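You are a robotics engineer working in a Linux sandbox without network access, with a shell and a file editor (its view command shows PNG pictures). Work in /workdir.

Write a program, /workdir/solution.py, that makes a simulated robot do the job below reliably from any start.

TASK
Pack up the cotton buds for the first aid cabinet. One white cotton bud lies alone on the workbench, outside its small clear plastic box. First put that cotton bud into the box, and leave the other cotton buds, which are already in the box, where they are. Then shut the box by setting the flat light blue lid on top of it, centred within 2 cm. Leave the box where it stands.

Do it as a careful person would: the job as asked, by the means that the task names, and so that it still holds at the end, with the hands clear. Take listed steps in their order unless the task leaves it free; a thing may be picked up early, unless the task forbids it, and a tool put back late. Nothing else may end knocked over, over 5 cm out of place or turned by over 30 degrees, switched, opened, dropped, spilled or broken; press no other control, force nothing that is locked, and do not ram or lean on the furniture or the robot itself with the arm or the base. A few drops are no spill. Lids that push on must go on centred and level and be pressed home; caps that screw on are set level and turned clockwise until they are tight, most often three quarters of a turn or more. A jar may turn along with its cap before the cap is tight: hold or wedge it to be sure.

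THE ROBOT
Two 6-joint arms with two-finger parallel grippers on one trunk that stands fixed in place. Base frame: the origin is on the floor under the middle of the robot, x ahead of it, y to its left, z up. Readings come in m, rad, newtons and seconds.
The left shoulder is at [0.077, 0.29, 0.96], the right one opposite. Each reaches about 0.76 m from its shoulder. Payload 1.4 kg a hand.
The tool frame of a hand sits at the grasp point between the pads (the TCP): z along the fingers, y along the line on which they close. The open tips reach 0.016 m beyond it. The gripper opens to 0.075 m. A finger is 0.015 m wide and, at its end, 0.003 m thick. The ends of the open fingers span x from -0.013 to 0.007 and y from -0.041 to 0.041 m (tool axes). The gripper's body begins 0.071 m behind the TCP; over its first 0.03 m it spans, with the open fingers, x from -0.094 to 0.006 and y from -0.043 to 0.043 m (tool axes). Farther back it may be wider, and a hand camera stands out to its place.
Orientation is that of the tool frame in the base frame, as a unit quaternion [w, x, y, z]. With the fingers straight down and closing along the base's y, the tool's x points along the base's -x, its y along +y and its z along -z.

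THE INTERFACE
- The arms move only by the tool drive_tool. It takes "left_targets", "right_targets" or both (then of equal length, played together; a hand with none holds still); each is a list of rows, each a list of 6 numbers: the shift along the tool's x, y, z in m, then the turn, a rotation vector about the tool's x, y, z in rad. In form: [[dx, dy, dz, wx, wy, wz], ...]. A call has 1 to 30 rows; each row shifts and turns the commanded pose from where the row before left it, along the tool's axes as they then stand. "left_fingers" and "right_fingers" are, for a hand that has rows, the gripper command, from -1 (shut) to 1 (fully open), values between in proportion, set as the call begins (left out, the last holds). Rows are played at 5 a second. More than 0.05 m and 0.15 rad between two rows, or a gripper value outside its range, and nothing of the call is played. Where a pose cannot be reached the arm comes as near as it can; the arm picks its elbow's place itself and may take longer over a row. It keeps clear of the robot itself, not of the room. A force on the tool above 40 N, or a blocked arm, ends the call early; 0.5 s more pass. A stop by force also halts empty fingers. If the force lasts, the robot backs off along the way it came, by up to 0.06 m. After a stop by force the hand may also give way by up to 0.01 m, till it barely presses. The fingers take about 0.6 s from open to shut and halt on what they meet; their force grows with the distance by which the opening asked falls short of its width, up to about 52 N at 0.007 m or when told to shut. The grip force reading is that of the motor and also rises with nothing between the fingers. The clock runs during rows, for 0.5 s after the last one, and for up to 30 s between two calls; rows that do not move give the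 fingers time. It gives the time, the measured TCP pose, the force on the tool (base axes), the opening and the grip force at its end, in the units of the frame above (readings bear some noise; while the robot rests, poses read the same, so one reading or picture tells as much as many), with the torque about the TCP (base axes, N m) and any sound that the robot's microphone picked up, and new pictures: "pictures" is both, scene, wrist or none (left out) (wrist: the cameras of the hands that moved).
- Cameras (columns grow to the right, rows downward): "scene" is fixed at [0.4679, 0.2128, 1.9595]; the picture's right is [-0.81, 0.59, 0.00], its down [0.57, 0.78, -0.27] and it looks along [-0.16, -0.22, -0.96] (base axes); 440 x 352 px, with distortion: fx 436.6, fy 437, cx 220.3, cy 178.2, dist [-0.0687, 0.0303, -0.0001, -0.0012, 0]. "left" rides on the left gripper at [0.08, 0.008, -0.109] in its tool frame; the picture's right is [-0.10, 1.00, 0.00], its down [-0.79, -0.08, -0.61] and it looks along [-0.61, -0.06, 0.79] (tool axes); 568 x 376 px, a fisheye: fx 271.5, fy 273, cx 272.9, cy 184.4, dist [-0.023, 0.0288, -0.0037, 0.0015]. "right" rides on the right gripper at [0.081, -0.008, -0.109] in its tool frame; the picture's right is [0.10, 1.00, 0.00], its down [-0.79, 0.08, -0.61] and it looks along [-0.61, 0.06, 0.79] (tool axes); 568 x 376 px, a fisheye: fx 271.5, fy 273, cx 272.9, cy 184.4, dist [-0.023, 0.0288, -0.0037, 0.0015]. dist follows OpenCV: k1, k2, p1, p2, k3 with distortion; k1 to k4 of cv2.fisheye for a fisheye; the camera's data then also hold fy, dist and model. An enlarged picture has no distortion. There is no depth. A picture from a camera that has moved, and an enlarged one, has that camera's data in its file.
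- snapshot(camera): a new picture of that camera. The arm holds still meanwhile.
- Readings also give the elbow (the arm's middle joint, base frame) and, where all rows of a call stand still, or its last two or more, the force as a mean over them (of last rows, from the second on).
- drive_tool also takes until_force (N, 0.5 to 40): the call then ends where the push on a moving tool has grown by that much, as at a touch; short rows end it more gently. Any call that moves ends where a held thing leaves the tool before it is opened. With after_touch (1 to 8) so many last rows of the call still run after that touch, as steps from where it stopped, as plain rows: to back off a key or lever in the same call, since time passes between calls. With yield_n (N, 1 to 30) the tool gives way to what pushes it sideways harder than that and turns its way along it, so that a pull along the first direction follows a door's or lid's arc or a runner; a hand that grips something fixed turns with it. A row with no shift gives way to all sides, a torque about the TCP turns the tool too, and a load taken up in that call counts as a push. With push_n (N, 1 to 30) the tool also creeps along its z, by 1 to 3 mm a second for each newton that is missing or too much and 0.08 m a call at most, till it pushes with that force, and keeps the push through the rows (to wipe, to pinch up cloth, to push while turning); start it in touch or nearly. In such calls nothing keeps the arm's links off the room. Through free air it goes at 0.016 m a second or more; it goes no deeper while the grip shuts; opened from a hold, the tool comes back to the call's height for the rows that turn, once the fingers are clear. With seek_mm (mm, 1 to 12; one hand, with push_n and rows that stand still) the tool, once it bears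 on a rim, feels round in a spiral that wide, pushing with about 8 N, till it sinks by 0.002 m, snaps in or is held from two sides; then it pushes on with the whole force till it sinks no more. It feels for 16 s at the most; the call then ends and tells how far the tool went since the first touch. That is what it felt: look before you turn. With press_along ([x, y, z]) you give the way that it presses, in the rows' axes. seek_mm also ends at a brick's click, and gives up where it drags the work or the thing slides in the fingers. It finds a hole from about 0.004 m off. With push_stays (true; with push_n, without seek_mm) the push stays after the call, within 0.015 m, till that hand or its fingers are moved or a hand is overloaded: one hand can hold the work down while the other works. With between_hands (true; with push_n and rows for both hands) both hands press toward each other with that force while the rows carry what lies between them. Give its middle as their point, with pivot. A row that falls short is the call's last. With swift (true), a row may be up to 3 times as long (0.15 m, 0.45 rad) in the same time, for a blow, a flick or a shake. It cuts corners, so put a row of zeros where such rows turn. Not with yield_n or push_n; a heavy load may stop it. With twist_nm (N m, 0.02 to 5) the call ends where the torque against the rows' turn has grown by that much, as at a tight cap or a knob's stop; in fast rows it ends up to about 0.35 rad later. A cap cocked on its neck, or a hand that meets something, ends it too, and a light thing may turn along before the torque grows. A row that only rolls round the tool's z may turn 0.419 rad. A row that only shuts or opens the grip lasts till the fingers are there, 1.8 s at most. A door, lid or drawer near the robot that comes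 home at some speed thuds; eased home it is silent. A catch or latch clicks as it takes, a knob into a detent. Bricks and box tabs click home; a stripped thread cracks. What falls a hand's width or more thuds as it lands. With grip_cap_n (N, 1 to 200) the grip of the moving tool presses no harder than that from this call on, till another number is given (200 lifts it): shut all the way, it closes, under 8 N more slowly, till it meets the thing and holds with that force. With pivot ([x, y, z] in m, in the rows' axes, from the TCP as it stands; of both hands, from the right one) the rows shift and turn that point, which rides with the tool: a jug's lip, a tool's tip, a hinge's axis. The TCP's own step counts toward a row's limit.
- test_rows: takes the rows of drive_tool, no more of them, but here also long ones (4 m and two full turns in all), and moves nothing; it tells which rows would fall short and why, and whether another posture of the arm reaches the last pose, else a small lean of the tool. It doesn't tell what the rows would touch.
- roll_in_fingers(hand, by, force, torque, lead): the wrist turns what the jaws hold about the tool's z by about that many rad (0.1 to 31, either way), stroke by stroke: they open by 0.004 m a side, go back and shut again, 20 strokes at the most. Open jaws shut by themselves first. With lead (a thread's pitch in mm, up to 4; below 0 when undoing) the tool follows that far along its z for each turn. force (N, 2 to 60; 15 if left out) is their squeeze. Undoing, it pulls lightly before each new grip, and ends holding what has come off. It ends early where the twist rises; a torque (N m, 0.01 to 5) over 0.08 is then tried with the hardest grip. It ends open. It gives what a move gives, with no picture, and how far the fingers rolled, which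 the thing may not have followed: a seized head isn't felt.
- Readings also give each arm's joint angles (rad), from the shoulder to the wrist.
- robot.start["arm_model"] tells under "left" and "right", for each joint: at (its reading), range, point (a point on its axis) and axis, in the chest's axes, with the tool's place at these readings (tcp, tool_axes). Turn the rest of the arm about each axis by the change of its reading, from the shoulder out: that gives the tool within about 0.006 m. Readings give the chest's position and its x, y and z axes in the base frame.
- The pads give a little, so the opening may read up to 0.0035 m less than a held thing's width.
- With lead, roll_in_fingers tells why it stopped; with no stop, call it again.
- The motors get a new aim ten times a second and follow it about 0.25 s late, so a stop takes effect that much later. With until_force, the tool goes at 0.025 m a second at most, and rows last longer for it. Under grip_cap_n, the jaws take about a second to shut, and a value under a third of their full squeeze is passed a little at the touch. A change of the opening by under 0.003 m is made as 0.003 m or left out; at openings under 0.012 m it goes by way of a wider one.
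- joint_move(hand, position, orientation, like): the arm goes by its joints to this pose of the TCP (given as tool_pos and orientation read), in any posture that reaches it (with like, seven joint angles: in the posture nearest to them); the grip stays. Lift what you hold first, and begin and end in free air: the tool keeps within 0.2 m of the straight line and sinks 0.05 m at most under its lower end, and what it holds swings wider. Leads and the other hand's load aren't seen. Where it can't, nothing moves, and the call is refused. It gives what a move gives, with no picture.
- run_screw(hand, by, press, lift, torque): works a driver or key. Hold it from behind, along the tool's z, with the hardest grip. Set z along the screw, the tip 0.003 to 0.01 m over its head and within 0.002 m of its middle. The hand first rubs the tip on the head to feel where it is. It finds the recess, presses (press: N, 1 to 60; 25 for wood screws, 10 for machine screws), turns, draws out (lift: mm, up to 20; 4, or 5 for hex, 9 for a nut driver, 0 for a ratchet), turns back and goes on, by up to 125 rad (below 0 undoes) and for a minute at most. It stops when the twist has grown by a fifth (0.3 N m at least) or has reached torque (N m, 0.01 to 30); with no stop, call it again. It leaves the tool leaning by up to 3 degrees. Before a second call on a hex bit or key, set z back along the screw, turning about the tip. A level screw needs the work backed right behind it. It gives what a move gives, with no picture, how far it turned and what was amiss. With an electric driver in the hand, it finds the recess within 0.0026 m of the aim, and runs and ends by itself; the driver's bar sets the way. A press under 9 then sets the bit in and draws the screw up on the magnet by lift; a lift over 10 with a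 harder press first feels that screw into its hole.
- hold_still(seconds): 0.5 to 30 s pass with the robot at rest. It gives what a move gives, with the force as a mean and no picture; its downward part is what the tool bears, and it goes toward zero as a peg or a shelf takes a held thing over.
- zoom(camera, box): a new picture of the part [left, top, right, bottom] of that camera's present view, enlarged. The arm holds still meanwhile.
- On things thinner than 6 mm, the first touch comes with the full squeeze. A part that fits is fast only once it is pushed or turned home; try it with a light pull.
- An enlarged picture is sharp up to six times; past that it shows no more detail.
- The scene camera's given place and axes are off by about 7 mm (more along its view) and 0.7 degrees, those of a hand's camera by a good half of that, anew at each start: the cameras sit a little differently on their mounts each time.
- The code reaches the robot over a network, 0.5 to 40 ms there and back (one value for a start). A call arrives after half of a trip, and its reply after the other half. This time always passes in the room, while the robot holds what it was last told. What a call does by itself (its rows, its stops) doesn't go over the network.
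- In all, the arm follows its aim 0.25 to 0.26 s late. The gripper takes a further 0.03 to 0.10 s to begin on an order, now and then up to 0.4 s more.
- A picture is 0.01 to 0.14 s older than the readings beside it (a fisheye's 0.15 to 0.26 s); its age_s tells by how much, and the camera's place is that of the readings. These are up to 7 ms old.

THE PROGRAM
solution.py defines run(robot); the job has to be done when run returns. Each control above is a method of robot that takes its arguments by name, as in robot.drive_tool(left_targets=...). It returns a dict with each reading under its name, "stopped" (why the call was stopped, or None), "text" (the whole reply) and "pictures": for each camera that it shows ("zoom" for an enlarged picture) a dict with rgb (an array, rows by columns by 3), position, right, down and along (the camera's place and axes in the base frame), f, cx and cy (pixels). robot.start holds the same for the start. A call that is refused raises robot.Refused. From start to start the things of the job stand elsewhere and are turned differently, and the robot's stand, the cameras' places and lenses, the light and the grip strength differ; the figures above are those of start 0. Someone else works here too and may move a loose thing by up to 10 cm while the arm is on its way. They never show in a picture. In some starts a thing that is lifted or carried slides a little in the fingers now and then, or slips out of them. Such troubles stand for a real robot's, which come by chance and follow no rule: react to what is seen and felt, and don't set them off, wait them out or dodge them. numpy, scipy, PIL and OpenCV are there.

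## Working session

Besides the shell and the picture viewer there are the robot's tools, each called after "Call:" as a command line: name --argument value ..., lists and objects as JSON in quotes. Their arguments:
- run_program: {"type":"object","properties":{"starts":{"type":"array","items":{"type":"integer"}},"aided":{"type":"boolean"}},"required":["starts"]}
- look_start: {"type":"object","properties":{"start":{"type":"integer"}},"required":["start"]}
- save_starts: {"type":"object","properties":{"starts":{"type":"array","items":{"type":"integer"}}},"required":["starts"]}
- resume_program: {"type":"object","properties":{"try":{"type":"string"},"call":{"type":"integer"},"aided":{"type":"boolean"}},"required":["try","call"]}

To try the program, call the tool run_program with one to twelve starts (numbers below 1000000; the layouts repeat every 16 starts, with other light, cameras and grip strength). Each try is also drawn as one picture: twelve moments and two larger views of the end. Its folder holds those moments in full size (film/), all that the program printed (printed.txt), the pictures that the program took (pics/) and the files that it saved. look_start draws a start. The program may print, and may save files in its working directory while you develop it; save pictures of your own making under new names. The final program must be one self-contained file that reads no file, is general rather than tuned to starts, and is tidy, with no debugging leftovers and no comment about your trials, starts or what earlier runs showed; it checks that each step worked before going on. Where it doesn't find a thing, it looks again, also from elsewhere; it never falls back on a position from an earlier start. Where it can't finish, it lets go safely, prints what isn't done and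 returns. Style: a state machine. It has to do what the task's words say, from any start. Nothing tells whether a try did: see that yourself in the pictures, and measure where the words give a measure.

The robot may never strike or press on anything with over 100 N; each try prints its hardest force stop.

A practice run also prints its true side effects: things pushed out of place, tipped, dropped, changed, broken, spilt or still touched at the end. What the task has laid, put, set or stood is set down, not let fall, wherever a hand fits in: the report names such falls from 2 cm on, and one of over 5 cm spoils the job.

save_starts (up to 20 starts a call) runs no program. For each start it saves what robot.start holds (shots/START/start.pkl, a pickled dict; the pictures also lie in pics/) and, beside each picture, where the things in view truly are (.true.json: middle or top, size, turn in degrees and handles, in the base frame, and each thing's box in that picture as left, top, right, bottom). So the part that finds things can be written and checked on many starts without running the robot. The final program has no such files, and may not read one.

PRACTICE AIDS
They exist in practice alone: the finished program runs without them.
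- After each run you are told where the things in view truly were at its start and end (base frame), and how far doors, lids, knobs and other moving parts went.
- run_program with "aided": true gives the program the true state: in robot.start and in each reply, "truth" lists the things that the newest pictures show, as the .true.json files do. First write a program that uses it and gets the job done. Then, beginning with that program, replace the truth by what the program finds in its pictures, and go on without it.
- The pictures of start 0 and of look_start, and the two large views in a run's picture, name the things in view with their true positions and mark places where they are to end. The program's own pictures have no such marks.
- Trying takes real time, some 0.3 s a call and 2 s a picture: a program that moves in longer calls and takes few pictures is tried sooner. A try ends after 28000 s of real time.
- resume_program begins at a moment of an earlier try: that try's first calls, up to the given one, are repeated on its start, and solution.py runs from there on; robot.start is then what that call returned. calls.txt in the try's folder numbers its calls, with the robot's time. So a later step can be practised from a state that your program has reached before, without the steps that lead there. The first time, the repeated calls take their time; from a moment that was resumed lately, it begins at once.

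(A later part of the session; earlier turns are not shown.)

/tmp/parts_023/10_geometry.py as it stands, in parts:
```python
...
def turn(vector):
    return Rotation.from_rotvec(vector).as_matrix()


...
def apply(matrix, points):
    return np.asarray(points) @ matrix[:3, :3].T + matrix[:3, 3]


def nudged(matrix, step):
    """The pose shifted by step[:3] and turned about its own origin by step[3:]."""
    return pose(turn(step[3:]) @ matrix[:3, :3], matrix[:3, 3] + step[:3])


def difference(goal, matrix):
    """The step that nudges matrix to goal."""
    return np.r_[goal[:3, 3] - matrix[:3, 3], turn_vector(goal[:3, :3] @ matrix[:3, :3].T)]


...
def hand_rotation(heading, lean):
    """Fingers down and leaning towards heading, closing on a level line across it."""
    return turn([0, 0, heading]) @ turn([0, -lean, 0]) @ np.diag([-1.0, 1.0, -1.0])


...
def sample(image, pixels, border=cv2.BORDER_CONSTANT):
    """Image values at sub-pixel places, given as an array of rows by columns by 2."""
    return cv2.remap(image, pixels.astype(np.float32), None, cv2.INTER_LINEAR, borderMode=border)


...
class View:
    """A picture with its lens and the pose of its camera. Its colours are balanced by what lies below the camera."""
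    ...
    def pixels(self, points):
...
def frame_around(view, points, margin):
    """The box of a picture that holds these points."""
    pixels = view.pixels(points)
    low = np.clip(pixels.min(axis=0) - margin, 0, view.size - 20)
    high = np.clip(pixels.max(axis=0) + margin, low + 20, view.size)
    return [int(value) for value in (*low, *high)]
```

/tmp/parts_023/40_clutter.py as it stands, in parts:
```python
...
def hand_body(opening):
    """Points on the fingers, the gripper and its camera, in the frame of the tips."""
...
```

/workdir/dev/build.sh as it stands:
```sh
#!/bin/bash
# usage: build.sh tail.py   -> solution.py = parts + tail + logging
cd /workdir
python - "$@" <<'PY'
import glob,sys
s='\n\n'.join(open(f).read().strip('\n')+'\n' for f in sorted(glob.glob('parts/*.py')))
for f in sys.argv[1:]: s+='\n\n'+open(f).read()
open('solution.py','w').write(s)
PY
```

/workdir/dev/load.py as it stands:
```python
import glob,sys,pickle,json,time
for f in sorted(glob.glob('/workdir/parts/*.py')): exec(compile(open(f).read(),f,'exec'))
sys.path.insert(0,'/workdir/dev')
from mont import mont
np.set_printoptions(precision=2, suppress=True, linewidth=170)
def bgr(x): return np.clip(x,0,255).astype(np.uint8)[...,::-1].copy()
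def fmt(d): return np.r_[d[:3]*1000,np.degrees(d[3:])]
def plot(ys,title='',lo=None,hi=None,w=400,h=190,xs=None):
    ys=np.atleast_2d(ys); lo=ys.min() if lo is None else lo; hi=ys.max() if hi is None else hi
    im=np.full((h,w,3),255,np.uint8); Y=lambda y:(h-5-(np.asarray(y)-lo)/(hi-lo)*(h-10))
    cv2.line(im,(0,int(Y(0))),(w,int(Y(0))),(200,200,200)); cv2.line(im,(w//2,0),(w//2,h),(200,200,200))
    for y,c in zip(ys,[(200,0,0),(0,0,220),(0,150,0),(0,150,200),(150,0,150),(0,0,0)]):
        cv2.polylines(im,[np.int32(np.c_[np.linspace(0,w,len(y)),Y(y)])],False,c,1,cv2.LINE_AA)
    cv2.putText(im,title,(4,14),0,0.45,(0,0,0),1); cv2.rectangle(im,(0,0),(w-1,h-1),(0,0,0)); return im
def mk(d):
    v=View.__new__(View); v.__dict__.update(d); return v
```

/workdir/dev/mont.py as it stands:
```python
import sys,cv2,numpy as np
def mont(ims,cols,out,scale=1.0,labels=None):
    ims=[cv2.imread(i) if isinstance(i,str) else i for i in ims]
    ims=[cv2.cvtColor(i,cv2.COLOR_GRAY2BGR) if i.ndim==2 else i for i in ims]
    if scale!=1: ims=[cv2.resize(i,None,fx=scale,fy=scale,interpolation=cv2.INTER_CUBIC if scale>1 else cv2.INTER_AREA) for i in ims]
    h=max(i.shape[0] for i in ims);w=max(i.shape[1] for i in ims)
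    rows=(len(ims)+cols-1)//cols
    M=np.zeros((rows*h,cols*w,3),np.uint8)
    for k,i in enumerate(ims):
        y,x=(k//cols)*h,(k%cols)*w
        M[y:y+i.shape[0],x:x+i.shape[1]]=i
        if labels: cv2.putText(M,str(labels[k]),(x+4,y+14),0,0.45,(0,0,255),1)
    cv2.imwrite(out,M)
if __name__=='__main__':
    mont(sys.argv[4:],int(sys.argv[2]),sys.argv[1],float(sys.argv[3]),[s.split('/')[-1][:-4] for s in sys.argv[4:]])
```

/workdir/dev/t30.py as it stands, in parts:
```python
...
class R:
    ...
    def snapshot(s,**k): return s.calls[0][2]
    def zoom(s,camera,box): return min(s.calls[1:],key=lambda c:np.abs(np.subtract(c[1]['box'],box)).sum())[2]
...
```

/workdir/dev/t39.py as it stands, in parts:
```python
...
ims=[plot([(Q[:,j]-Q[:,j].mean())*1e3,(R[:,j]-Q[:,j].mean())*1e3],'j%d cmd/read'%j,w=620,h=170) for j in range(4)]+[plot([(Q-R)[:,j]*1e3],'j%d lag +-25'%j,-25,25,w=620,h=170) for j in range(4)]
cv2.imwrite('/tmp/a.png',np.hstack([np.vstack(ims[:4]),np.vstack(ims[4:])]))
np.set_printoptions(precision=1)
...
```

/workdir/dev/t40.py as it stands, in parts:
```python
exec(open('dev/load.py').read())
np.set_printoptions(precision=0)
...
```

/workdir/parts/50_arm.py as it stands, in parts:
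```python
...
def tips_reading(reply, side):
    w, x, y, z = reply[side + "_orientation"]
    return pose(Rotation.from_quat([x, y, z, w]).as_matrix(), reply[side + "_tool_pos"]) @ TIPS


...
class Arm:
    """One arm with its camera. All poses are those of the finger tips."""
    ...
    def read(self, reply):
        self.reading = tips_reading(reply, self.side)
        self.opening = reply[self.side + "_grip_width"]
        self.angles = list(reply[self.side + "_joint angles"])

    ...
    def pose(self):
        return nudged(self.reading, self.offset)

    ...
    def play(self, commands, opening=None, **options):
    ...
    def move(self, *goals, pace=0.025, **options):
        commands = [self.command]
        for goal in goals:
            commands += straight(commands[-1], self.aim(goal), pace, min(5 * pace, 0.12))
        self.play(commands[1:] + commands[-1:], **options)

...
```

```bash
cd /workdir; python - <<'EOF'
import pickle,numpy as np,json
L=pickle.load(open('runs/027_start3019/log.pkl','rb'));calls=[x for x in L if x[0]!='note'];last=None
for n,(name,k,d) in enumerate(calls):
    if 'truth' in d:
        t=d['truth'];t=t if isinstance(t,list) else t['things']
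        r=sorted([(x['centre'],x.get('tilt')) for x in t if x['name']=='bandage roll' and x['centre'][1]>-.125])
        if r and r!=last: print(n,name,k.get('camera'),r);last=r
for n in range(106,111): d=calls[n][2];print(n,calls[n][0],d.get('time'),d.get('right_tool_pos'),d.get('right_joint angles'),d.get('right_wrist_force'))
t=json.load(open('shots/11/pics/000_scene.true.json')) if __import__('os').path.exists('shots/11/pics/000_scene.true.json') else None
import glob;f=glob.glob('shots/*/pics/*scene.true.json');print(len(f),f[0]);t=json.load(open(f[0]));t=t if isinstance(t,list) else t['things']
for x in t:
    if x['name']!='cotton bud': print({k:v for k,v in x.items() if k in('name','centre','size','yaw','top')})
EOF
grep -l "choose_way\|choose_grip" dev/t*.py; ls runs/027_start3019/film | head -20
```

```text
0 start None [([0.53, -0.06, 0.805], None)]
188 drive_tool None [([0.53, -0.057, 0.806], None)]
191 drive_tool None [([0.531, -0.059, 0.805], None)]
196 drive_tool None [([0.496, -0.105, 0.803], None)]
200 drive_tool None [([0.497, -0.102, 0.803], None)]
106 snapshot None None None None
107 drive_tool 125.5 [0.5885, -0.0082, 0.8095] [0.553, 1.36, 0.0, 0.353, 0.955, 1.857, 0.436] [5.3, 5.0, -0.7]
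108 drive_tool 126.2 [0.5905, -0.007, 0.8103] [0.553, 1.36, 0.0, 0.353, 0.942, 1.857, 0.436] [5.7, 4.0, -2.0]
109 snapshot None None None None
110 drive_tool 133.6 [0.5913, -0.0087, 0.809] [0.55, 1.344, 0.0, 0.391, 0.92, 1.855, 0.433] [8.5, 6.6, -2.5]
116 shots/3/pics/000_scene.true.json
{'name': 'cotton bud box', 'centre': [0.43, -0.07, 0.791], 'size': [0.086, 0.056, 0.022], 'yaw': -90.0}
{'name': 'cotton bud box lid', 'centre': [0.513, 0.067, 0.784], 'size': [0.09, 0.06, 0.008], 'yaw': 0.0}
{'name': 'bandage roll', 'centre': [0.54, -0.085, 0.805]}
{'name': 'bandage roll', 'centre': [0.53, -0.01, 0.805]}
{'name': 'spare shelf', 'centre': [0.43, 0.68, 0.789], 'size': [0.366, 0.138, 0.018], 'yaw': -89.0}
{'name': 'wax tin', 'centre': [0.52, 0.35, 0.797], 'size': [0.096, 0.096, 0.034], 'yaw': -90.0}
{'name': 'lid', 'centre': [0.65, -0.03, 0.87], 'size': [0.044, 0.044, 0.018], 'yaw': -90.0}
{'name': 'wax applicator', 'centre': [0.49, 0.22, 0.807], 'size': [0.056, 0.056, 0.054], 'yaw': -90.0}
dev/tail_dev.py
00_0s.png
01_23s.png
02_42s.png
03_73s.png
04_93s.png
05_109s.png
06_141s.png
07_168s.png
08_205s.png
09_250s.png
10_295s.png
11_344s.png
```

```bash
cd /workdir; cat > /tmp/probe.py <<'EOF'
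import pickle
def run(robot):
    arm=Arm(robot,'left');other=Arm(robot,'right');other.move(pose(hand_rotation(0,.3),(0.27,-.47,1.0)),pace=.04);out=[]
    base=pose(hand_rotation(0,np.radians(80)),(0.60,0.25,1.08))
    for roll,op in((np.pi/2,0.075),(0,0.075),(0,0.06),(0,0.016),(-np.pi/2,0.075)):
        g=base@pose(turn([0,0,roll]))
        try:
            arm.move(g,pace=0.03,opening=op);arm.play([arm.command]*4)
        except Trouble as t: print(t);continue
        v=View(robot.snapshot(camera='scene')['pictures']['scene'])
        pts=apply(arm.reading,list(itertools.product((-.12,.11),(-.08,.08),(0.01,-.2))))
        z=robot.zoom(camera='scene',box=frame_around(v,pts,2))['pictures']['zoom']
        out.append((arm.reading,arm.opening,z))
    pickle.dump(out,open('probe.pkl','wb'))
EOF
dev/build.sh /tmp/probe.py; head -3 runs/027_start3012/calls.txt
```

```text
1 2.3 s drive_tool
2 3.1 s joint_move
3 5.8 s drive_tool
```

Call:
run_program --starts '[3012]' --aided true

```text
start 3012: the program ran to its end; ended at 23 s after 21 calls; force stops 0; side effects: none; picture: runs/028_start3012/film.png
truly, at the start (base frame, m): cotton bud middle [0.42, 0.15, 0.782], turned -60.0 degrees; cotton bud box middle [0.43, -0.07, 0.791], turned -90.0 degrees; cotton bud box lid middle [0.515, 0.057, 0.784], turned 0.0 degrees; cotton bud middle [0.409, -0.07, 0.784], turned -90.0 degrees; cotton bud middle [0.415, -0.072, 0.784], turned -90.0 degrees; cotton bud middle [0.421, -0.068, 0.784], turned -90.0 degrees; wax applicator middle [0.49, 0.22, 0.807], turned -90.0 degrees; cotton bud middle [0.433, -0.071, 0.784], turned -90.0 degrees; cotton bud middle [0.439, -0.068, 0.784], turned -90.0 degrees; cotton bud middle [0.445, -0.072, 0.784],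 turned -90.0 degrees; cotton bud middle [0.451, -0.069, 0.784], turned -90.0 degrees; bandage roll middle [0.53, -0.01, 0.805]; bandage roll middle [0.54, -0.085, 0.805]; wax tin middle [0.52, 0.35, 0.797], turned -90.0 degrees; box of gauze pads middle [0.65, 0.16, 0.832], turned -96.0 degrees; lid middle [0.65, -0.03, 0.87], turned -90.0 degrees
truly, at the end (base frame, m): cotton bud middle [0.42, 0.15, 0.782], turned -60.0 degrees; cotton bud box middle [0.43, -0.07, 0.791], turned -90.0 degrees; cotton bud box lid middle [0.515, 0.057, 0.784], turned 0.0 degrees; box of gauze pads middle [0.67, 0.27, 0.832], turned -82.0 degrees; box of gauze pads middle [0.65, 0.16, 0.832], turned -96.0 degrees; wax applicator middle [0.49, 0.22, 0.807], turned -90.0 degrees; wax tin middle [0.52, 0.35, 0.797], turned -90.0 degrees; first aid cabinet middle [0.88, 0.15, 1.055], turned -90.0 degrees; antiseptic tube middle [0.67, 0.06, 0.836], turned -90.0 degrees; lid middle [0.65, -0.03, 0.87], turned -90.0 degrees; screw tin middle [0.67, 0.44, 0.79], turned -98.0 degrees; bandage roll middle [0.53, -0.01, 0.805]; pill bottle middle [0.65, -0.03, 0.828], turned -90.0 degrees; bandage roll middle [0.54, -0.085, 0.805]
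```

```bash
cd /workdir; dev/build.sh dev/tail_dev.py; cat > dev/t41.py <<'EOF'
exec(open('dev/load.py').read())
O=pickle.load(open('runs/028_start3012/probe.pkl','rb'));ims=[];print(len(O))
for i,(hand,op,z) in enumerate(O[:4]):
    v=View(z,np.ones(3,np.float32));side=i==0
    b,s=np.meshgrid(np.arange(0.02,-0.2,-0.0005),np.arange(-0.115,0.115,0.0005) if side else np.arange(-.08,.08,.0005))
    up=np.sign(hand[2,1])
    P=np.stack([s,0*s+up*.04,b],-1) if side else np.stack([0*s-.02,s,b],-1)
    im=bgr(np.clip(sample(v.rgb,v.pixels(apply(hand,P)))/255,0,1)**.55*255)
    B=hand_body(op);y0=115 if side else 80
    for p in B: cv2.circle(im,(int((0.02-p[2])*2000),int((p[0 if side else 1]*1000+y0)*2)),2,(0,0,255),-1)
    for k in range(0,200,20): cv2.line(im,(40+2*k,0),(40+2*k,8),(0,255,255));cv2.putText(im,str(k),(32+2*k,20),0,.35,(0,255,255))
    for k in range(-100,101,20): cv2.putText(im,str(k),(0,(k+y0)*2+3),0,.35,(0,255,255))
    ims.append(cv2.copyMakeBorder(im,0,460-im.shape[0],0,4,0))
cv2.imwrite('/tmp/a.png',np.hstack(ims[:3]))
EOF
python dev/t41.py
```

```text
5
```

View /tmp/a.png

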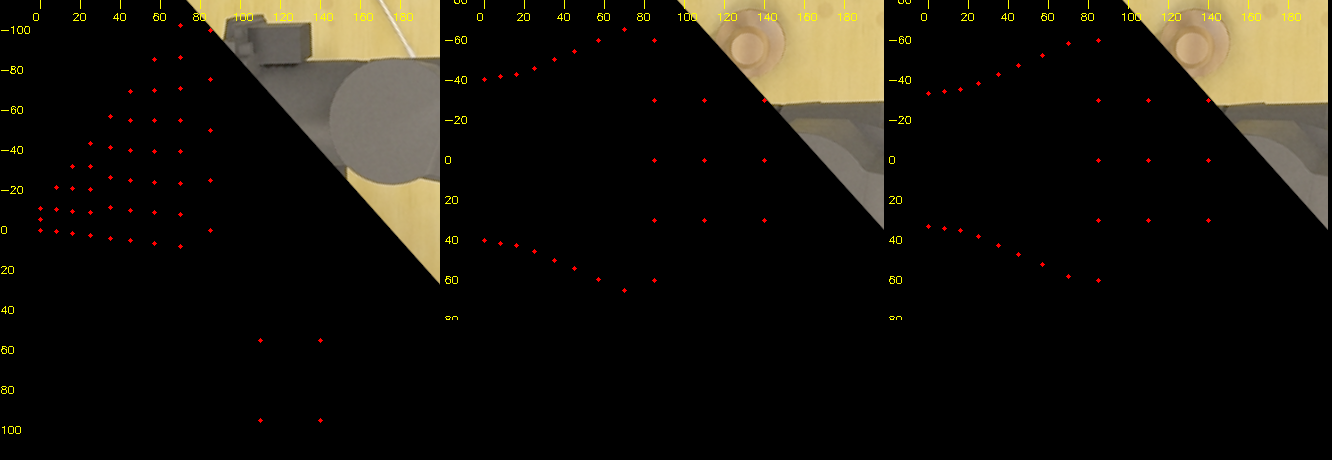

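```bash
cd /workdir; sed -i 's/hand_rotation(0,np.radians(80)),(0.60,0.25,1.08)/hand_rotation(np.radians(-40),np.radians(88)),(0.52,-0.03,1.02)/' /tmp/probe.py; dev/build.sh /tmp/probe.py
```

```text
(no output)
```

Call:
resume_program --try "028_start3012" --call 0

```text
refused: call: 1 to 21 in that try
```

```bash
cd /workdir; dev/build.sh dev/tail_dev.py; sed -i 's/028_start/029_start/' dev/t41.py; python dev/t41.py
```

```text
Traceback (most recent call last):
  File "/workdir/dev/t41.py", line 2, in <module>
    O=pickle.load(open('runs/029_start3012/probe.pkl','rb'));ims=[];print(len(O))
                  ~~~~^^^^^^^^^^^^^^^^^^^^^^^^^^^^^^^^^^^^^
FileNotFoundError: [Errno 2] No such file or directory: 'runs/029_start3012/probe.pkl'
```

View /tmp/a.png

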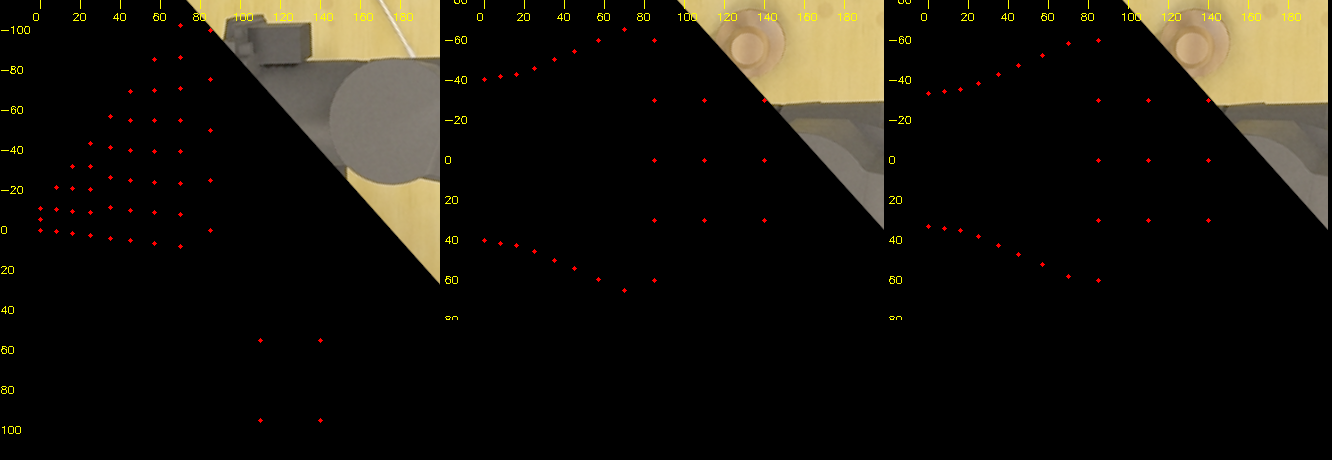

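```bash
cd /workdir; dev/build.sh /tmp/probe.py
```

```text
(no output)
```

Call:
run_program --starts '[3012]' --aided true

```text
start 3012: the program ran to its end; ended at 24 s after 21 calls; force stops 0; side effects: none; picture: runs/029_start3012/film.png
truly, at the start (base frame, m): cotton bud middle [0.42, 0.15, 0.782], turned -60.0 degrees; cotton bud box middle [0.43, -0.07, 0.791], turned -90.0 degrees; cotton bud box lid middle [0.515, 0.057, 0.784], turned 0.0 degrees; cotton bud middle [0.409, -0.07, 0.784], turned -90.0 degrees; cotton bud middle [0.415, -0.072, 0.784], turned -90.0 degrees; cotton bud middle [0.421, -0.068, 0.784], turned -90.0 degrees; wax applicator middle [0.49, 0.22, 0.807], turned -90.0 degrees; cotton bud middle [0.433, -0.071, 0.784], turned -90.0 degrees; cotton bud middle [0.439, -0.068, 0.784], turned -90.0 degrees; cotton bud middle [0.445, -0.072, 0.784], turned -90.0 degrees; cotton bud middle [0.451, -0.069, 0.784], turned -90.0 degrees; bandage roll middle [0.53, -0.01, 0.805]; bandage roll middle [0.54, -0.085, 0.805]; wax tin middle [0.52, 0.35, 0.797], turned -90.0 degrees; box of gauze pads middle [0.65, 0.16, 0.832], turned -96.0 degrees; lid middle [0.65, -0.03, 0.87], turned -90.0 degrees
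truly, at the end (base frame, m): cotton bud middle [0.42, 0.15, 0.782], turned -60.0 degrees; cotton bud box middle [0.43, -0.07, 0.791], turned -90.0 degrees; cotton bud box lid middle [0.515, 0.057, 0.784], turned 0.0 degrees; lid middle [0.65, -0.03, 0.87], turned -90.0 degrees; bandage roll middle [0.53, -0.01, 0.805]; bandage roll middle [0.54, -0.085, 0.805]; pill bottle middle [0.65, -0.03, 0.828], turned -90.0 degrees; cotton bud middle [0.451, -0.069, 0.784], turned -90.0 degrees; cotton bud middle [0.445, -0.072, 0.784], turned -90.0 degrees; cotton bud middle [0.439, -0.068, 0.784], turned -90.0 degrees; cotton bud middle [0.433, -0.071, 0.784], turned -90.0 degrees; cotton bud middle [0.421, -0.068, 0.784], turned -90.0 degrees; cotton bud middle [0.415, -0.072, 0.784], turned -90.0 degrees; cotton bud middle [0.409, -0.07, 0.784], turned -90.0 degrees; antiseptic tube middle [0.67, 0.06, 0.836], turned -90.0 degrees; box of gauze pads middle [0.65, 0.16, 0.832], turned -96.0 degrees
```

```bash
cd /workdir; dev/build.sh dev/tail_dev.py; ls -d runs/029*; python dev/t41.py
```

```text
runs/029_start3012
5
```

View /tmp/a.png

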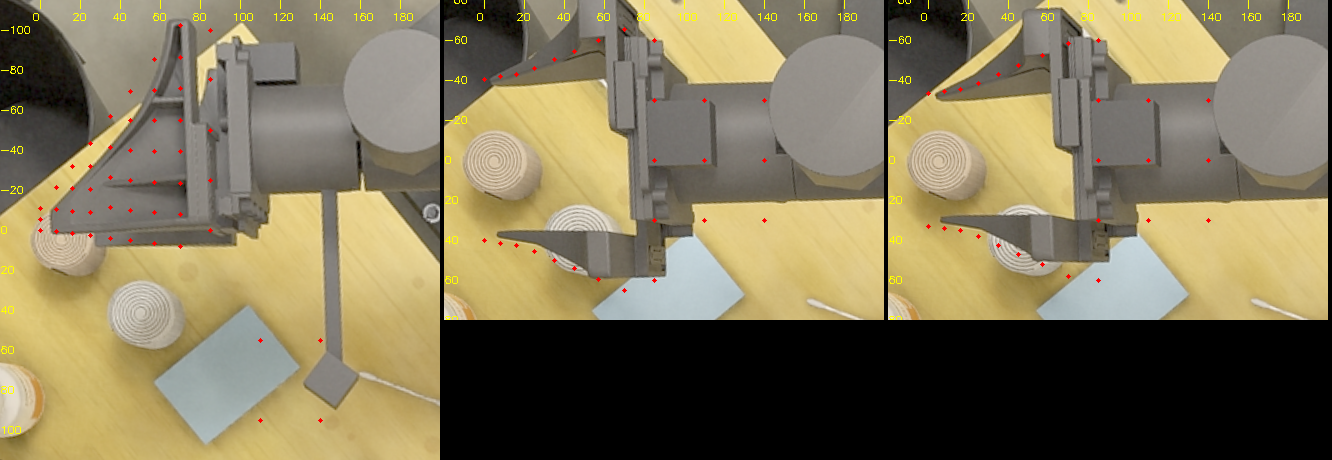

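```bash
cd /workdir; python dev/sv.py 027_start3014 100 372 'TROUBLE|== [^ds]|  grip|glide|look|REL' | sed -E 's/off \[[^]]*\] //; s/bias.*box/box/' | grep -v "== recover\|== pick" | cut -c1-130 | awk 'NR<=28 || NR>46'; python - <<'EOF'
import pickle
L=pickle.load(open('/workdir/runs/027_start3014/log.pkl','rb'));calls=[x for x in L if x[0]!='note']
for n in (150,160,165,168,169): d=calls[n][2];print(n,d.get('right_joint angles'),d.get('right_wrist_force'),d.get('right_grip_width'))
EOF
```

```text
[106 85s] grip left yaw -0 -> -90 lean 35 slide -16 cpu 1.1 
[109 95s] look 0.6 d [-2.8 0.1 2.1 0.5 1.3 -0.0] z 87.3 w 0.0 
[112 102s] look 0.6 d [-1.4 -1.8 -0.3 0.0 -0.0 -0.1] z 32.0 w 0.0 
[112 102s] TROUBLE the lid is not where it should be 
TRUE  box [430, -120, 791] y-90 t0;  lid [458, 90, 784] y12 t0
[126 112s] grip right yaw 11 -> 90 lean 30 slide -24 cpu 1.3 
[132 124s] look 0.7 d [4.3 10.3 -9.9 2.8 0.2 -1.3] z 76.0 w 0.0 
[138 128s] look 0.7 d [12.5 -1.6 -8.2 -0. 0. -0.0] z 65.0 w 0.0 
[141 131s] look 0.7 d [-1.3 0.3 -0.2 0.1 -0.1 0.4] z 28.2 w 0.0 
[148 137s] glide [5.9 0.5 -14.4 -0.1 -0.2 -0.2] err [-0.2 -0.9 0.1 0.1 -0.0 -0.1] 
[155 142s] glide [0.2 0.9 -12.1 -0.1 0.0 0.1] err [-0.4 -0.6 -1.0 -0.2 0.1 0.1] 
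[159 146s] glide [0.4 0.6 1.0 0.2 -0.1 -0.1] err [-1.3 0.0 1.0 0.0 0.0 0.0] 
[163 149s] glide [1.3 -0.0 -1.0 -0.0 -0.0 -0.0] err [0.5 1.1 1.2 0.2 -0.1 -0.1] 
[167 152s] glide [-0.5 -1.1 -1.2 -0.2 0.1 0.1] err [-0.6 -0.7 0.3 -0.0 0.1 -0.0] 
[170 158s] look 0.8 d [1.1 -1.1 -0.0 -0.0 0.0 -0.0] z 0.9 w 0.0 
[170 158s] TROUBLE the lid is not in the fingers 
TRUE  box [430, -120, 791] y-90 t0;  lid [458, 90, 784] y12 t0
[185 167s] grip right yaw 11 -> 90 lean 35 slide -16 cpu 1.2 
[188 178s] look 0.7 d [0.4 1.0 1.7 -0.0 0.0 -0.1 ] z 86.6 w 0.0 
[191 181s] look 0.7 d [-0.5 -0.0 -0.0 0.1 0.0 0.4] z 30.6 w 0.0 
[198 187s] glide [5.3 1.9 -16.5 0.1 -0.1 -0.2] err [-1.1 -1.5 -1.0 -0.4 0.2 0.0] 
[202 190s] glide [1.1 1.5 1.0 0.4 -0.2 -0.0] err [-0.6 -0.5 -1.6 -0.0 0.0 0.1] 
[209 196s] glide [0.6 0.5 -10.3 0.0 -0.0 -0.1] err [1.0 0.9 1.8 0.2 -0.1 -0.0] 
[213 198s] glide [-1.0 -0.9 -1.8 -0.2 0.1 0.0] err [0.0 -0.2 0.5 0.0 -0.0 0.0] 
[216 205s] look 0.8 d [0.7 -1.0 -0.1 -0.0 -0.0 -0.1] z 2.4 w 0.0 
[216 205s] TROUBLE the lid is not in the fingers 
TRUE  box [430, -120, 791] y-90 t0;  lid [458, 90, 784] y12 t0
[231 214s] grip left yaw 11 -> -90 lean 30 slide -32 cpu 1.3 
[292 274s] look 0.7 d [-0.9 -1.6 0.4 -0.0 -0.0 -0.2] z 25.9 w 0.0 
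[292 274s] REL lid me [-5.9 1.8 30.6] true [-6. 2. 30.] box [0.4, -0.1, 0.7] -90.0 0 
[299 280s] glide [1.5 1.8 -0.5 0.2 -0.1 0.3] err [0.6 -0.1 1.8 0.0 -0.0 0.0] 
[303 283s] glide [-0.6 0.1 -1.8 -0.0 0.0 -0.0] err [0.1 -0.4 0.5 0.0 -0.0 0.0] 
[305 284s] look 0.7 d [-0.4 0.1 0.1 0.0 0.0 -0.0] z 26.1 w 0.0 
[305 284s] REL lid me [-4.5 3.1 30.5] true [-4. 3. 30.] box [0.4, -0.1, 0.7] -90.0 0 
[312 289s] glide [4.4 -3.7 -0.7 -0.1 0.0 -0.0] err [0.0 -0.1 -0.9 0.1 0.1 0.0] 
[314 290s] look 0.7 d [0.2 -0.4 -0.1 -0.0 -0.1 -0.0] z 24.4 w 0.0 
[314 290s] REL lid me [0.0 -1.5 28.8] true [-1. 0. 29.] box [0.4, -0.1, 0.7] -90.0 0 
[314 290s] == lower_lid 
[321 296s] glide [1.6 -1.3 -6.2 5.6 8.5 0.0] err [2.8 -2.1 4.8 -0.5 -0.5 0.1] 
[323 296s] look 0.7 d [0.0 -0.5 0.9 -0.1 0.1 0.0] z 23.8 w 0.0 
[323 296s] REL lid me [5.5 -6.4 25.6] true [-1. 0. 26.] box [0.4, -0.1, 0.7] -90.0 2 
[323 296s] == hook_again 
[323 296s] == hook_lid 
[330 303s] glide [-8.6 9.5 11.0 -5.0 -8.0 -0.3 ] err [0.7 -0.6 -0.3 -0.0 -0.0 -0.0] 
[332 303s] look 0.8 d [1.3 2.2 -1.3 0.1 -0.0 0.2] z 32.8 w 0.0 
[332 303s] REL lid me [-2.1 5.5 37.3] true [-7. 9. 37.] box [0.4, -0.1, 0.7] -89.0 0 
[339 309s] glide [-2.0 -1.9 2.0 -0.2 -0.1 -0.1 ] err [0.4 -0.7 0.7 -0.1 -0.0 -0.1] 
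[341 310s] look 0.8 d [-0.1 0.2 -0.0 0.0 0.0 -0.0] z 35.4 w 0.0 
[341 310s] REL lid me [-4. 3.2 39.9] true [-9. 7. 40.] box [0.4, -0.1, 0.7] -89.0 0 
[348 316s] glide [-0.3 0.4 -10.0 -0.0 -0.0 0.2] err [-1.2 1.1 -2.5 0.1 0.0 -0.1] 
[352 319s] glide [1.2 -1.1 2.5 -0.1 -0.0 0.1] err [-0.5 0.1 0.4 0.1 0.1 -0.0] 
[354 319s] look 0.8 d [0.2 -0.3 0.6 -0.0 -0.1 -0.0] z 26.4 w 0.0 
[354 319s] REL lid me [-4.6 3.4 30.9] true [-9. 7. 31.] box [0.4, -0.1, 0.7] -89.0 0 
[361 325s] glide [9.1 -9.8 -1.0 -0.0 0.0 -0.0] err [0.1 0.2 0.7 0.2 0.1 0.0] 
[363 326s] look 0.8 d [0.4 0.3 0.0 0.0 0.0 0.0] z 26.1 w 0.0 
[363 326s] REL lid me [5.1 -5.9 30.5] true [-1. 0. 30.] box [0.4, -0.1, 0.7] -90.0 0 
[363 326s] == lower_lid 
[370 331s] glide [1.5 -1.4 -8.1 5.4 8.3 -0.1] err [1.3 -2.1 4.8 -0.4 -0.3 -0. ] 
[372 332s] look 0.8 d [-1.5 -2.2 0.7 -0.1 -0.0 -0.2] z 23.8 w 0.0 
[372 332s] REL lid me [7.5 -12.3 25.8] true [-2. -1. 26.] box [0.4, -0.1, 0.7] -90.0 3 
[372 332s] == hook_again 
[372 332s] TROUBLE the lid does not go down over the box 
150 [0.873, 0.894, 0.0, 1.216, 0.637, 1.915, 0.576] [-2.2, -1.1, 1.1] 0.0749
160 [0.874, 0.906, 0.0, 1.227, 0.611, 1.915, 0.574] [-3.4, -5.5, 0.0] 0.0749
165 [0.876, 0.904, 0.0, 1.225, 0.611, 1.915, 0.574] [4.6, 6.4, -0.3] 0.0749
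168 [0.874, 0.906, 0.0, 1.23, 0.611, 1.918, 0.571] [-0.5, 0.7, 0.5] 0.0
169 [0.874, 0.906, 0.0, 1.23, 0.611, 1.918, 0.571] [0.0, 0.4, 0.4] 0.0
```

```bash
cd /workdir; grep -h "tips " runs/0{1,2}*/out.txt | sed -E 's/.*tips //; s/ +/ /g; s/\[ /[/' | awk '{k=$1; if(k=="False") f++; else {gsub(/\[/,"",$2); n=sqrt($2*$2+$3*$3+$4*$4); print int(n+.5)}} END{print "false",f}' | sort -n | uniq -c | tr '\n' ';'; grep -H "tips " runs/027_start3014/out.txt
cat > dev/t42.py <<'EOF'
exec(open('dev/load.py').read())
np.set_printoptions(precision=1,suppress=True,linewidth=200)
import re
for run in sorted(sum((glob.glob('runs/'+a) for a in sys.argv[1:]),[])):
    L=pickle.load(open(run+'/log.pkl','rb'));out=open(run+'/out.txt').read().splitlines()
    lows=[(int(l[1:].split()[0]),'again' in ' '.join(out[i:i+8])) for i,l in enumerate(out) if '== lower_lid' in l]
    calls=[];gl={}
    for name,k,d in L:
        if name!='note': calls.append((name,k,d))
        elif k['tag']=='glide': gl[len(calls)-1]=d
    for n,fail in lows:
        e=min(m for m in gl if m>n);side,r0,aim,r1,_,_=gl[e];whole=difference(aim,r0)
        p=[l for l in out if l.startswith('[%d '%n) and 'lid-goal' in l][0];v=np.array(p.rsplit('[',1)[1].rstrip(']').split(),float)
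        corner=np.array([np.sign(v[4]),-np.sign(v[3])]);yaw=-np.pi/2 if side=='left' else np.pi/2
        R=turn([0,0,yaw]);N=e-n;dev=[]
        for i in range(1,N+1):
            d=difference(tips_reading(calls[n+i][2],side),nudged(r0,whole*i/N));dev.append(np.r_[-(d[:3]@R)[:2]*corner,d[2]]*1e3)
        dev=np.array(dev);print(run[9:],side[0],corner.astype(int),'FAIL' if fail else '    ','along',dev[:,0],'across',dev[:,1],'z',dev[:,2].round())
EOF
python dev/t42.py '026_*' '027_*'
```

```text
      1 false 6;      4 1;      3 2;     13 3;      9 4;     11 5;     14 6;      6 7;      3 8;      2 9;      2 10;      1 11;      1 12;      1 15;runs/027_start3014/out.txt:[19 15s]   tips True [ 3.82  2.36 11.37 -0.   -0.   -0.  ]
runs/027_start3014/out.txt:[130 123s]   tips False 
runs/027_start3014/out.txt:[136 127s]   tips True [-5.36 -3.02 13.63  0.   -0.    0.  ]
start1016 l [-1 -1]      along [-0.9 -1.1 -0.2 -0.  -0.3  0.6  0.8] across [1.7 0.7 0.1 0.2 0.5 0.1 0.2] z [ 1.  0. -0.  1.  0.  0.  1.]
start1017 l [-1 -1]      along [-0.5  0.7 -0.2 -0.4 -0.2 -1.1 -0.5] across [ 1.1  0.7 -0.3 -0.1 -0.3 -0.5  0.2] z [ 1. -0. -0.  0.  0. -1.  0.]
start1021 l [-1 -1]      along [-0.1  0.3 -0.7  0.6  0.2 -0.6  0.4] across [-0.2 -0.3  0.3 -0.  -0.  -0.5  0.1] z [ 1.  1.  1. -0.  1.  1.  1.]
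start1022 l [-1  1]      along [ 1.   0.1  0.4 -0.1 -0.1 -0.   0.1] across [-0.2  0.1 -0.  -1.3  0.6  0.4  0.1] z [ 0.  0.  1.  0. -1. -1.  0.]
start3008 l [-1 -1]      along [ 0.2 -0.2 -0.9 -0.3  0.3  0.   0.1] across [ 1.   0.5  0.7  0.1 -0.1 -0.7  0.6] z [-0.  1.  1.  1.  0. -0.  1.]
start3011 l [-1  1]      along [ 1.6  0.5 -0.   0.5  0.5 -0.2 -0.1] across [-0.4  0.3 -0.2 -1.6 -1.1 -0.   0.6] z [ 0. -0.  1.  2.  2. -0.  1.]
start1021 l [-1 -1]      along [-1.6 -0.2  0.4  0.6  1.  -0.1  0.4] across [ 0.6  0.  -0.8  0.3  0.6  0.1  0.4] z [ 1.  1.  0.  2.  0. -0.  0.]
start3009 l [-1  1]      along [ 0.8  1.3  0.4 -0.7  0.7  0.3  0.5] across [-0.4 -0.9 -0.2  0.9  0.1 -1.  -0.9] z [-1.  1.  1.  0.  1.  1.  1.]
start3010 l [-1  1]      along [ 1.1  1.2  0.1  1.1 -0.  -0.3  0.2] across [ 0.9 -0.  -0.1 -0.4  0.5 -0.2 -0.5] z [-1.  1.  0.  1.  1.  1.  1.]
start3012 l [-1  1]      along [ 1.   0.3  0.7  0.  -0.2  0.5 -0.6] across [-0.7  0.5  0.7  0.2  0.   0.3 -1. ] z [-1.  0.  1.  0.  1.  0.  0.]
start3013 r [-1 -1]      along [0.  0.7 0.6 0.1 0.4 0.7 0.9] across [-0.8 -0.8  0.1 -0.8  0.1 -0.5 -0.7] z [2. 0. 2. 0. 0. 0. 1.]
start3014 l [-1 -1] FAIL along [0.  0.5 0.3 0.1 1.4 2.2 2.2] across [ 0.9  0.7 -0.1 -0.2  0.4  2.2  2.8] z [-0.  0.  0.  1.  2.  3.  5.]
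start3014 l [-1 -1] FAIL along [-0.3 -0.1 -0.3  0.8  1.1  1.4  2.1] across [1.6 1.7 0.3 0.4 0.5 1.1 1.4] z [ 1.  0. -0.  1.  2.  4.  5.]
start3014 l [-1 -1]      along [-0.4 -0.5 -0.1 -0.7  0.3 -0.3 -0.1] across [ 0.   1.2  0.5  1.1 -0.2 -0.5 -0.5] z [-0.  2. -0. -1.  0.  0.  0.]
start3015 l [-1  1] FAIL along [0.4 1.  0.9 1.1 1.  1.3 1.4] across [ 1.1  0.2 -0.3 -0.8 -1.1 -1.3 -1.4] z [0. 0. 0. 2. 3. 5. 6.]
start3015 l [-1  1]      along [1.6 0.4 0.8 0.4 0.1 0.4 0.5] across [-0.3  0.2  0.7 -0.5  0.2 -0.3 -0.6] z [ 1.  1.  1. -0. -0.  1.  1.]
start3019 r [-1 -1]      along [ 1.4  0.3 -0.1 -0.7 -0.1  0.5  0.3] across [-1.5 -0.6 -0.5 -0.1 -0.1  0.2  0.1] z [0. 1. 0. 1. 0. 1. 1.]
```

```bash
cd /workdir && wc -l parts/* && cat parts/00_head* parts/05_things* parts/10_geometry*
```

```text
    7 parts/00_head.py
   12 parts/05_things.py
  154 parts/10_geometry.py
  150 parts/20_map.py
  277 parts/30_find.py
   54 parts/40_clutter.py
   81 parts/45_survey.py
  222 parts/50_arm.py
   76 parts/60_plan.py
  426 parts/70_job.py
 1459 total
import itertools

import cv2
import numpy as np
from scipy import ndimage, optimize
from scipy.spatial.transform import Rotation

# The things of the job: length, width, height (m).
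BUD = (0.074, 0.0046, 0.0046)
BOX = (0.086, 0.056, 0.022)
LID = (0.090, 0.060, 0.0072)
BOX_FLOOR = 0.002
BOX_WALL = 0.0015
LID_SKIRT = 0.006
FULL_ROW = BOX[1] - 2 * (BOX_WALL + BUD[1])    # between the outer buds of a row that fills the box

# Tints in plain light: log(red / green), log(green / blue).
WOOD_TINT = (0.23, 0.78)
LID_TINT = (-0.10, -0.02)
# ---------------------------------------------------------------- geometry

SQUARE = np.array([[1, 1, 0], [-1, 1, 0], [-1, -1, 0], [1, -1, 0]]) / 2
HALF_TURN = np.diag([-1.0, -1.0, 1.0, 1.0])


def pose(rotation=np.eye(3), position=(0, 0, 0)):
    matrix = np.eye(4)
    matrix[:3, :3] = rotation
    matrix[:3, 3] = position
    return matrix


def turn(vector):
    return Rotation.from_rotvec(vector).as_matrix()


def turn_vector(rotation):
    return Rotation.from_matrix(rotation).as_rotvec()


def flat_pose(x, y, z, yaw):
    return pose(turn([0, 0, yaw]), (x, y, z))


def yaw_of(matrix):
    return np.arctan2(matrix[1, 0], matrix[0, 0])


def tilt_of(matrix):
    return np.arccos(np.clip(matrix[2, 2], -1, 1))


def apply(matrix, points):
    return np.asarray(points) @ matrix[:3, :3].T + matrix[:3, 3]


def nudged(matrix, step):
    """The pose shifted by step[:3] and turned about its own origin by step[3:]."""
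    return pose(turn(step[3:]) @ matrix[:3, :3], matrix[:3, 3] + step[:3])


def difference(goal, matrix):
    """The step that nudges matrix to goal."""
    return np.r_[goal[:3, 3] - matrix[:3, 3], turn_vector(goal[:3, :3] @ matrix[:3, :3].T)]


def apart(one, other):
    """The level distance between two poses."""
    return np.linalg.norm((one - other)[:2, 3])


def raised(matrix, height):
    return pose(matrix[:3, :3], matrix[:3, 3] + [0, 0, height])


def hand_rotation(heading, lean):
    """Fingers down and leaning towards heading, closing on a level line across it."""
    return turn([0, 0, heading]) @ turn([0, -lean, 0]) @ np.diag([-1.0, 1.0, -1.0])


def level_grid(middle, reach, cell):
    """Points on the level of middle, as far as reach to each side; rows run along x."""
    xs, ys = (np.arange(-far, far + cell / 2, cell) for far in np.broadcast_to(reach, 2))
    return np.stack(np.broadcast_arrays(xs[:, None], ys[None, :], 0.0), axis=-1) + middle


def unit(vectors):
    return vectors / np.linalg.norm(vectors, axis=-1, keepdims=True)


def blur(image, sigma):
    return cv2.GaussianBlur(np.asarray(image, np.float32), (0, 0), sigma)


def disc(radius):
    return cv2.getStructuringElement(cv2.MORPH_ELLIPSE, (2 * radius + 1, 2 * radius + 1))


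def sample(image, pixels, border=cv2.BORDER_CONSTANT):
    """Image values at sub-pixel places, given as an array of rows by columns by 2."""
    return cv2.remap(image, pixels.astype(np.float32), None, cv2.INTER_LINEAR, borderMode=border)


def chroma(rgb):
    light = np.log(np.asarray(rgb, np.float32) + 8)
    return np.stack([light[..., 0] - light[..., 1], light[..., 1] - light[..., 2]], axis=-1)


def white_balance(colours):
    """Gains that give the commonest warm colour, the bench top's, the tint of wood in plain light."""
    tint = chroma(colours)
    warm = (tint[:, 1] > 0.4) & (tint[:, 0] > 0) & (colours[:, 1] > 45)
    if warm.sum() < 50:
        return np.ones(3, np.float32)
    cast = np.median(tint[warm], axis=0) - WOOD_TINT
    return np.exp([-cast[0], 0, cast[1]]).astype(np.float32)


class View:
    """A picture with its lens and the pose of its camera. Its colours are balanced by what lies below the camera."""

    def __init__(self, picture, gains=None):
        rgb = np.asarray(picture["rgb"], np.float32)
        self.size = np.array(rgb.shape[1::-1])
        axes = np.stack([picture["right"], picture["down"], picture["along"]], axis=1)
        self.pose = pose(Rotation.from_matrix(axes).as_matrix(), picture["position"])
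        self.focal = np.array([picture["f"], picture.get("fy", picture["f"])])
        self.centre = np.array([picture["cx"], picture["cy"]]) - 0.5
        self.fisheye = picture.get("model") == "fisheye"
        self.dist = np.array(picture.get("dist", np.zeros(5)), float)
        if gains is None:
            grid = np.stack(np.meshgrid(*(np.arange(0, length, 3) for length in self.size)), axis=-1)
            gains = white_balance(blur(rgb, 1.0)[::3, ::3][self.rays(grid)[..., 2] < -0.57])
        self.gains, self.rgb = gains, (rgb + 8) * gains - 8

    @property
    def eye(self):
        return self.pose[:3, 3]

    def pixels(self, points):
        x, y, z = np.moveaxis((np.asarray(points) - self.eye) @ self.pose[:3, :3], -1, 0)
        k = self.dist
        if self.fisheye:
            radius = np.hypot(x, y) + 1e-12
            angle = np.arctan2(radius, z)
            a2 = angle * angle
            gain = angle * (1 + a2 * (k[0] + a2 * (k[1] + a2 * (k[2] + a2 * k[3])))) / radius
            u, v = x * gain, y * gain
        else:
            x, y = x / np.maximum(z, 1e-3), y / np.maximum(z, 1e-3)
            r2 = x * x + y * y
            gain = 1 + r2 * (k[0] + r2 * (k[1] + r2 * k[4]))
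            u = x * gain + 2 * k[2] * x * y + k[3] * (r2 + 2 * x * x)
            v = y * gain + 2 * k[3] * x * y + k[2] * (r2 + 2 * y * y)
        return np.stack([u, v], axis=-1) * self.focal + self.centre

    def rays(self, pixels):
        pixels = np.asarray(pixels, float)
        lens = np.array([[self.focal[0], 0, self.centre[0]], [0, self.focal[1], self.centre[1]], [0, 0, 1]])
        undistort = cv2.fisheye.undistortPoints if self.fisheye else cv2.undistortPoints
        flat = undistort(pixels.reshape(-1, 1, 2), lens, self.dist).reshape(pixels.shape)
        return unit(np.concatenate([flat, np.ones_like(flat[..., :1])], axis=-1)) @ self.pose[:3, :3].T

    def inside(self, pixels, margin=2):
        return np.all((pixels >= margin) & (pixels <= self.size - 1 - margin), axis=-1)


def frame_around(view, points, margin):
    """The box of a picture that holds these points."""
    pixels = view.pixels(points)
    low = np.clip(pixels.min(axis=0) - margin, 0, view.size - 20)
    high = np.clip(pixels.max(axis=0) + margin, low + 20, view.size)
    return [int(value) for value in (*low, *high)]
```

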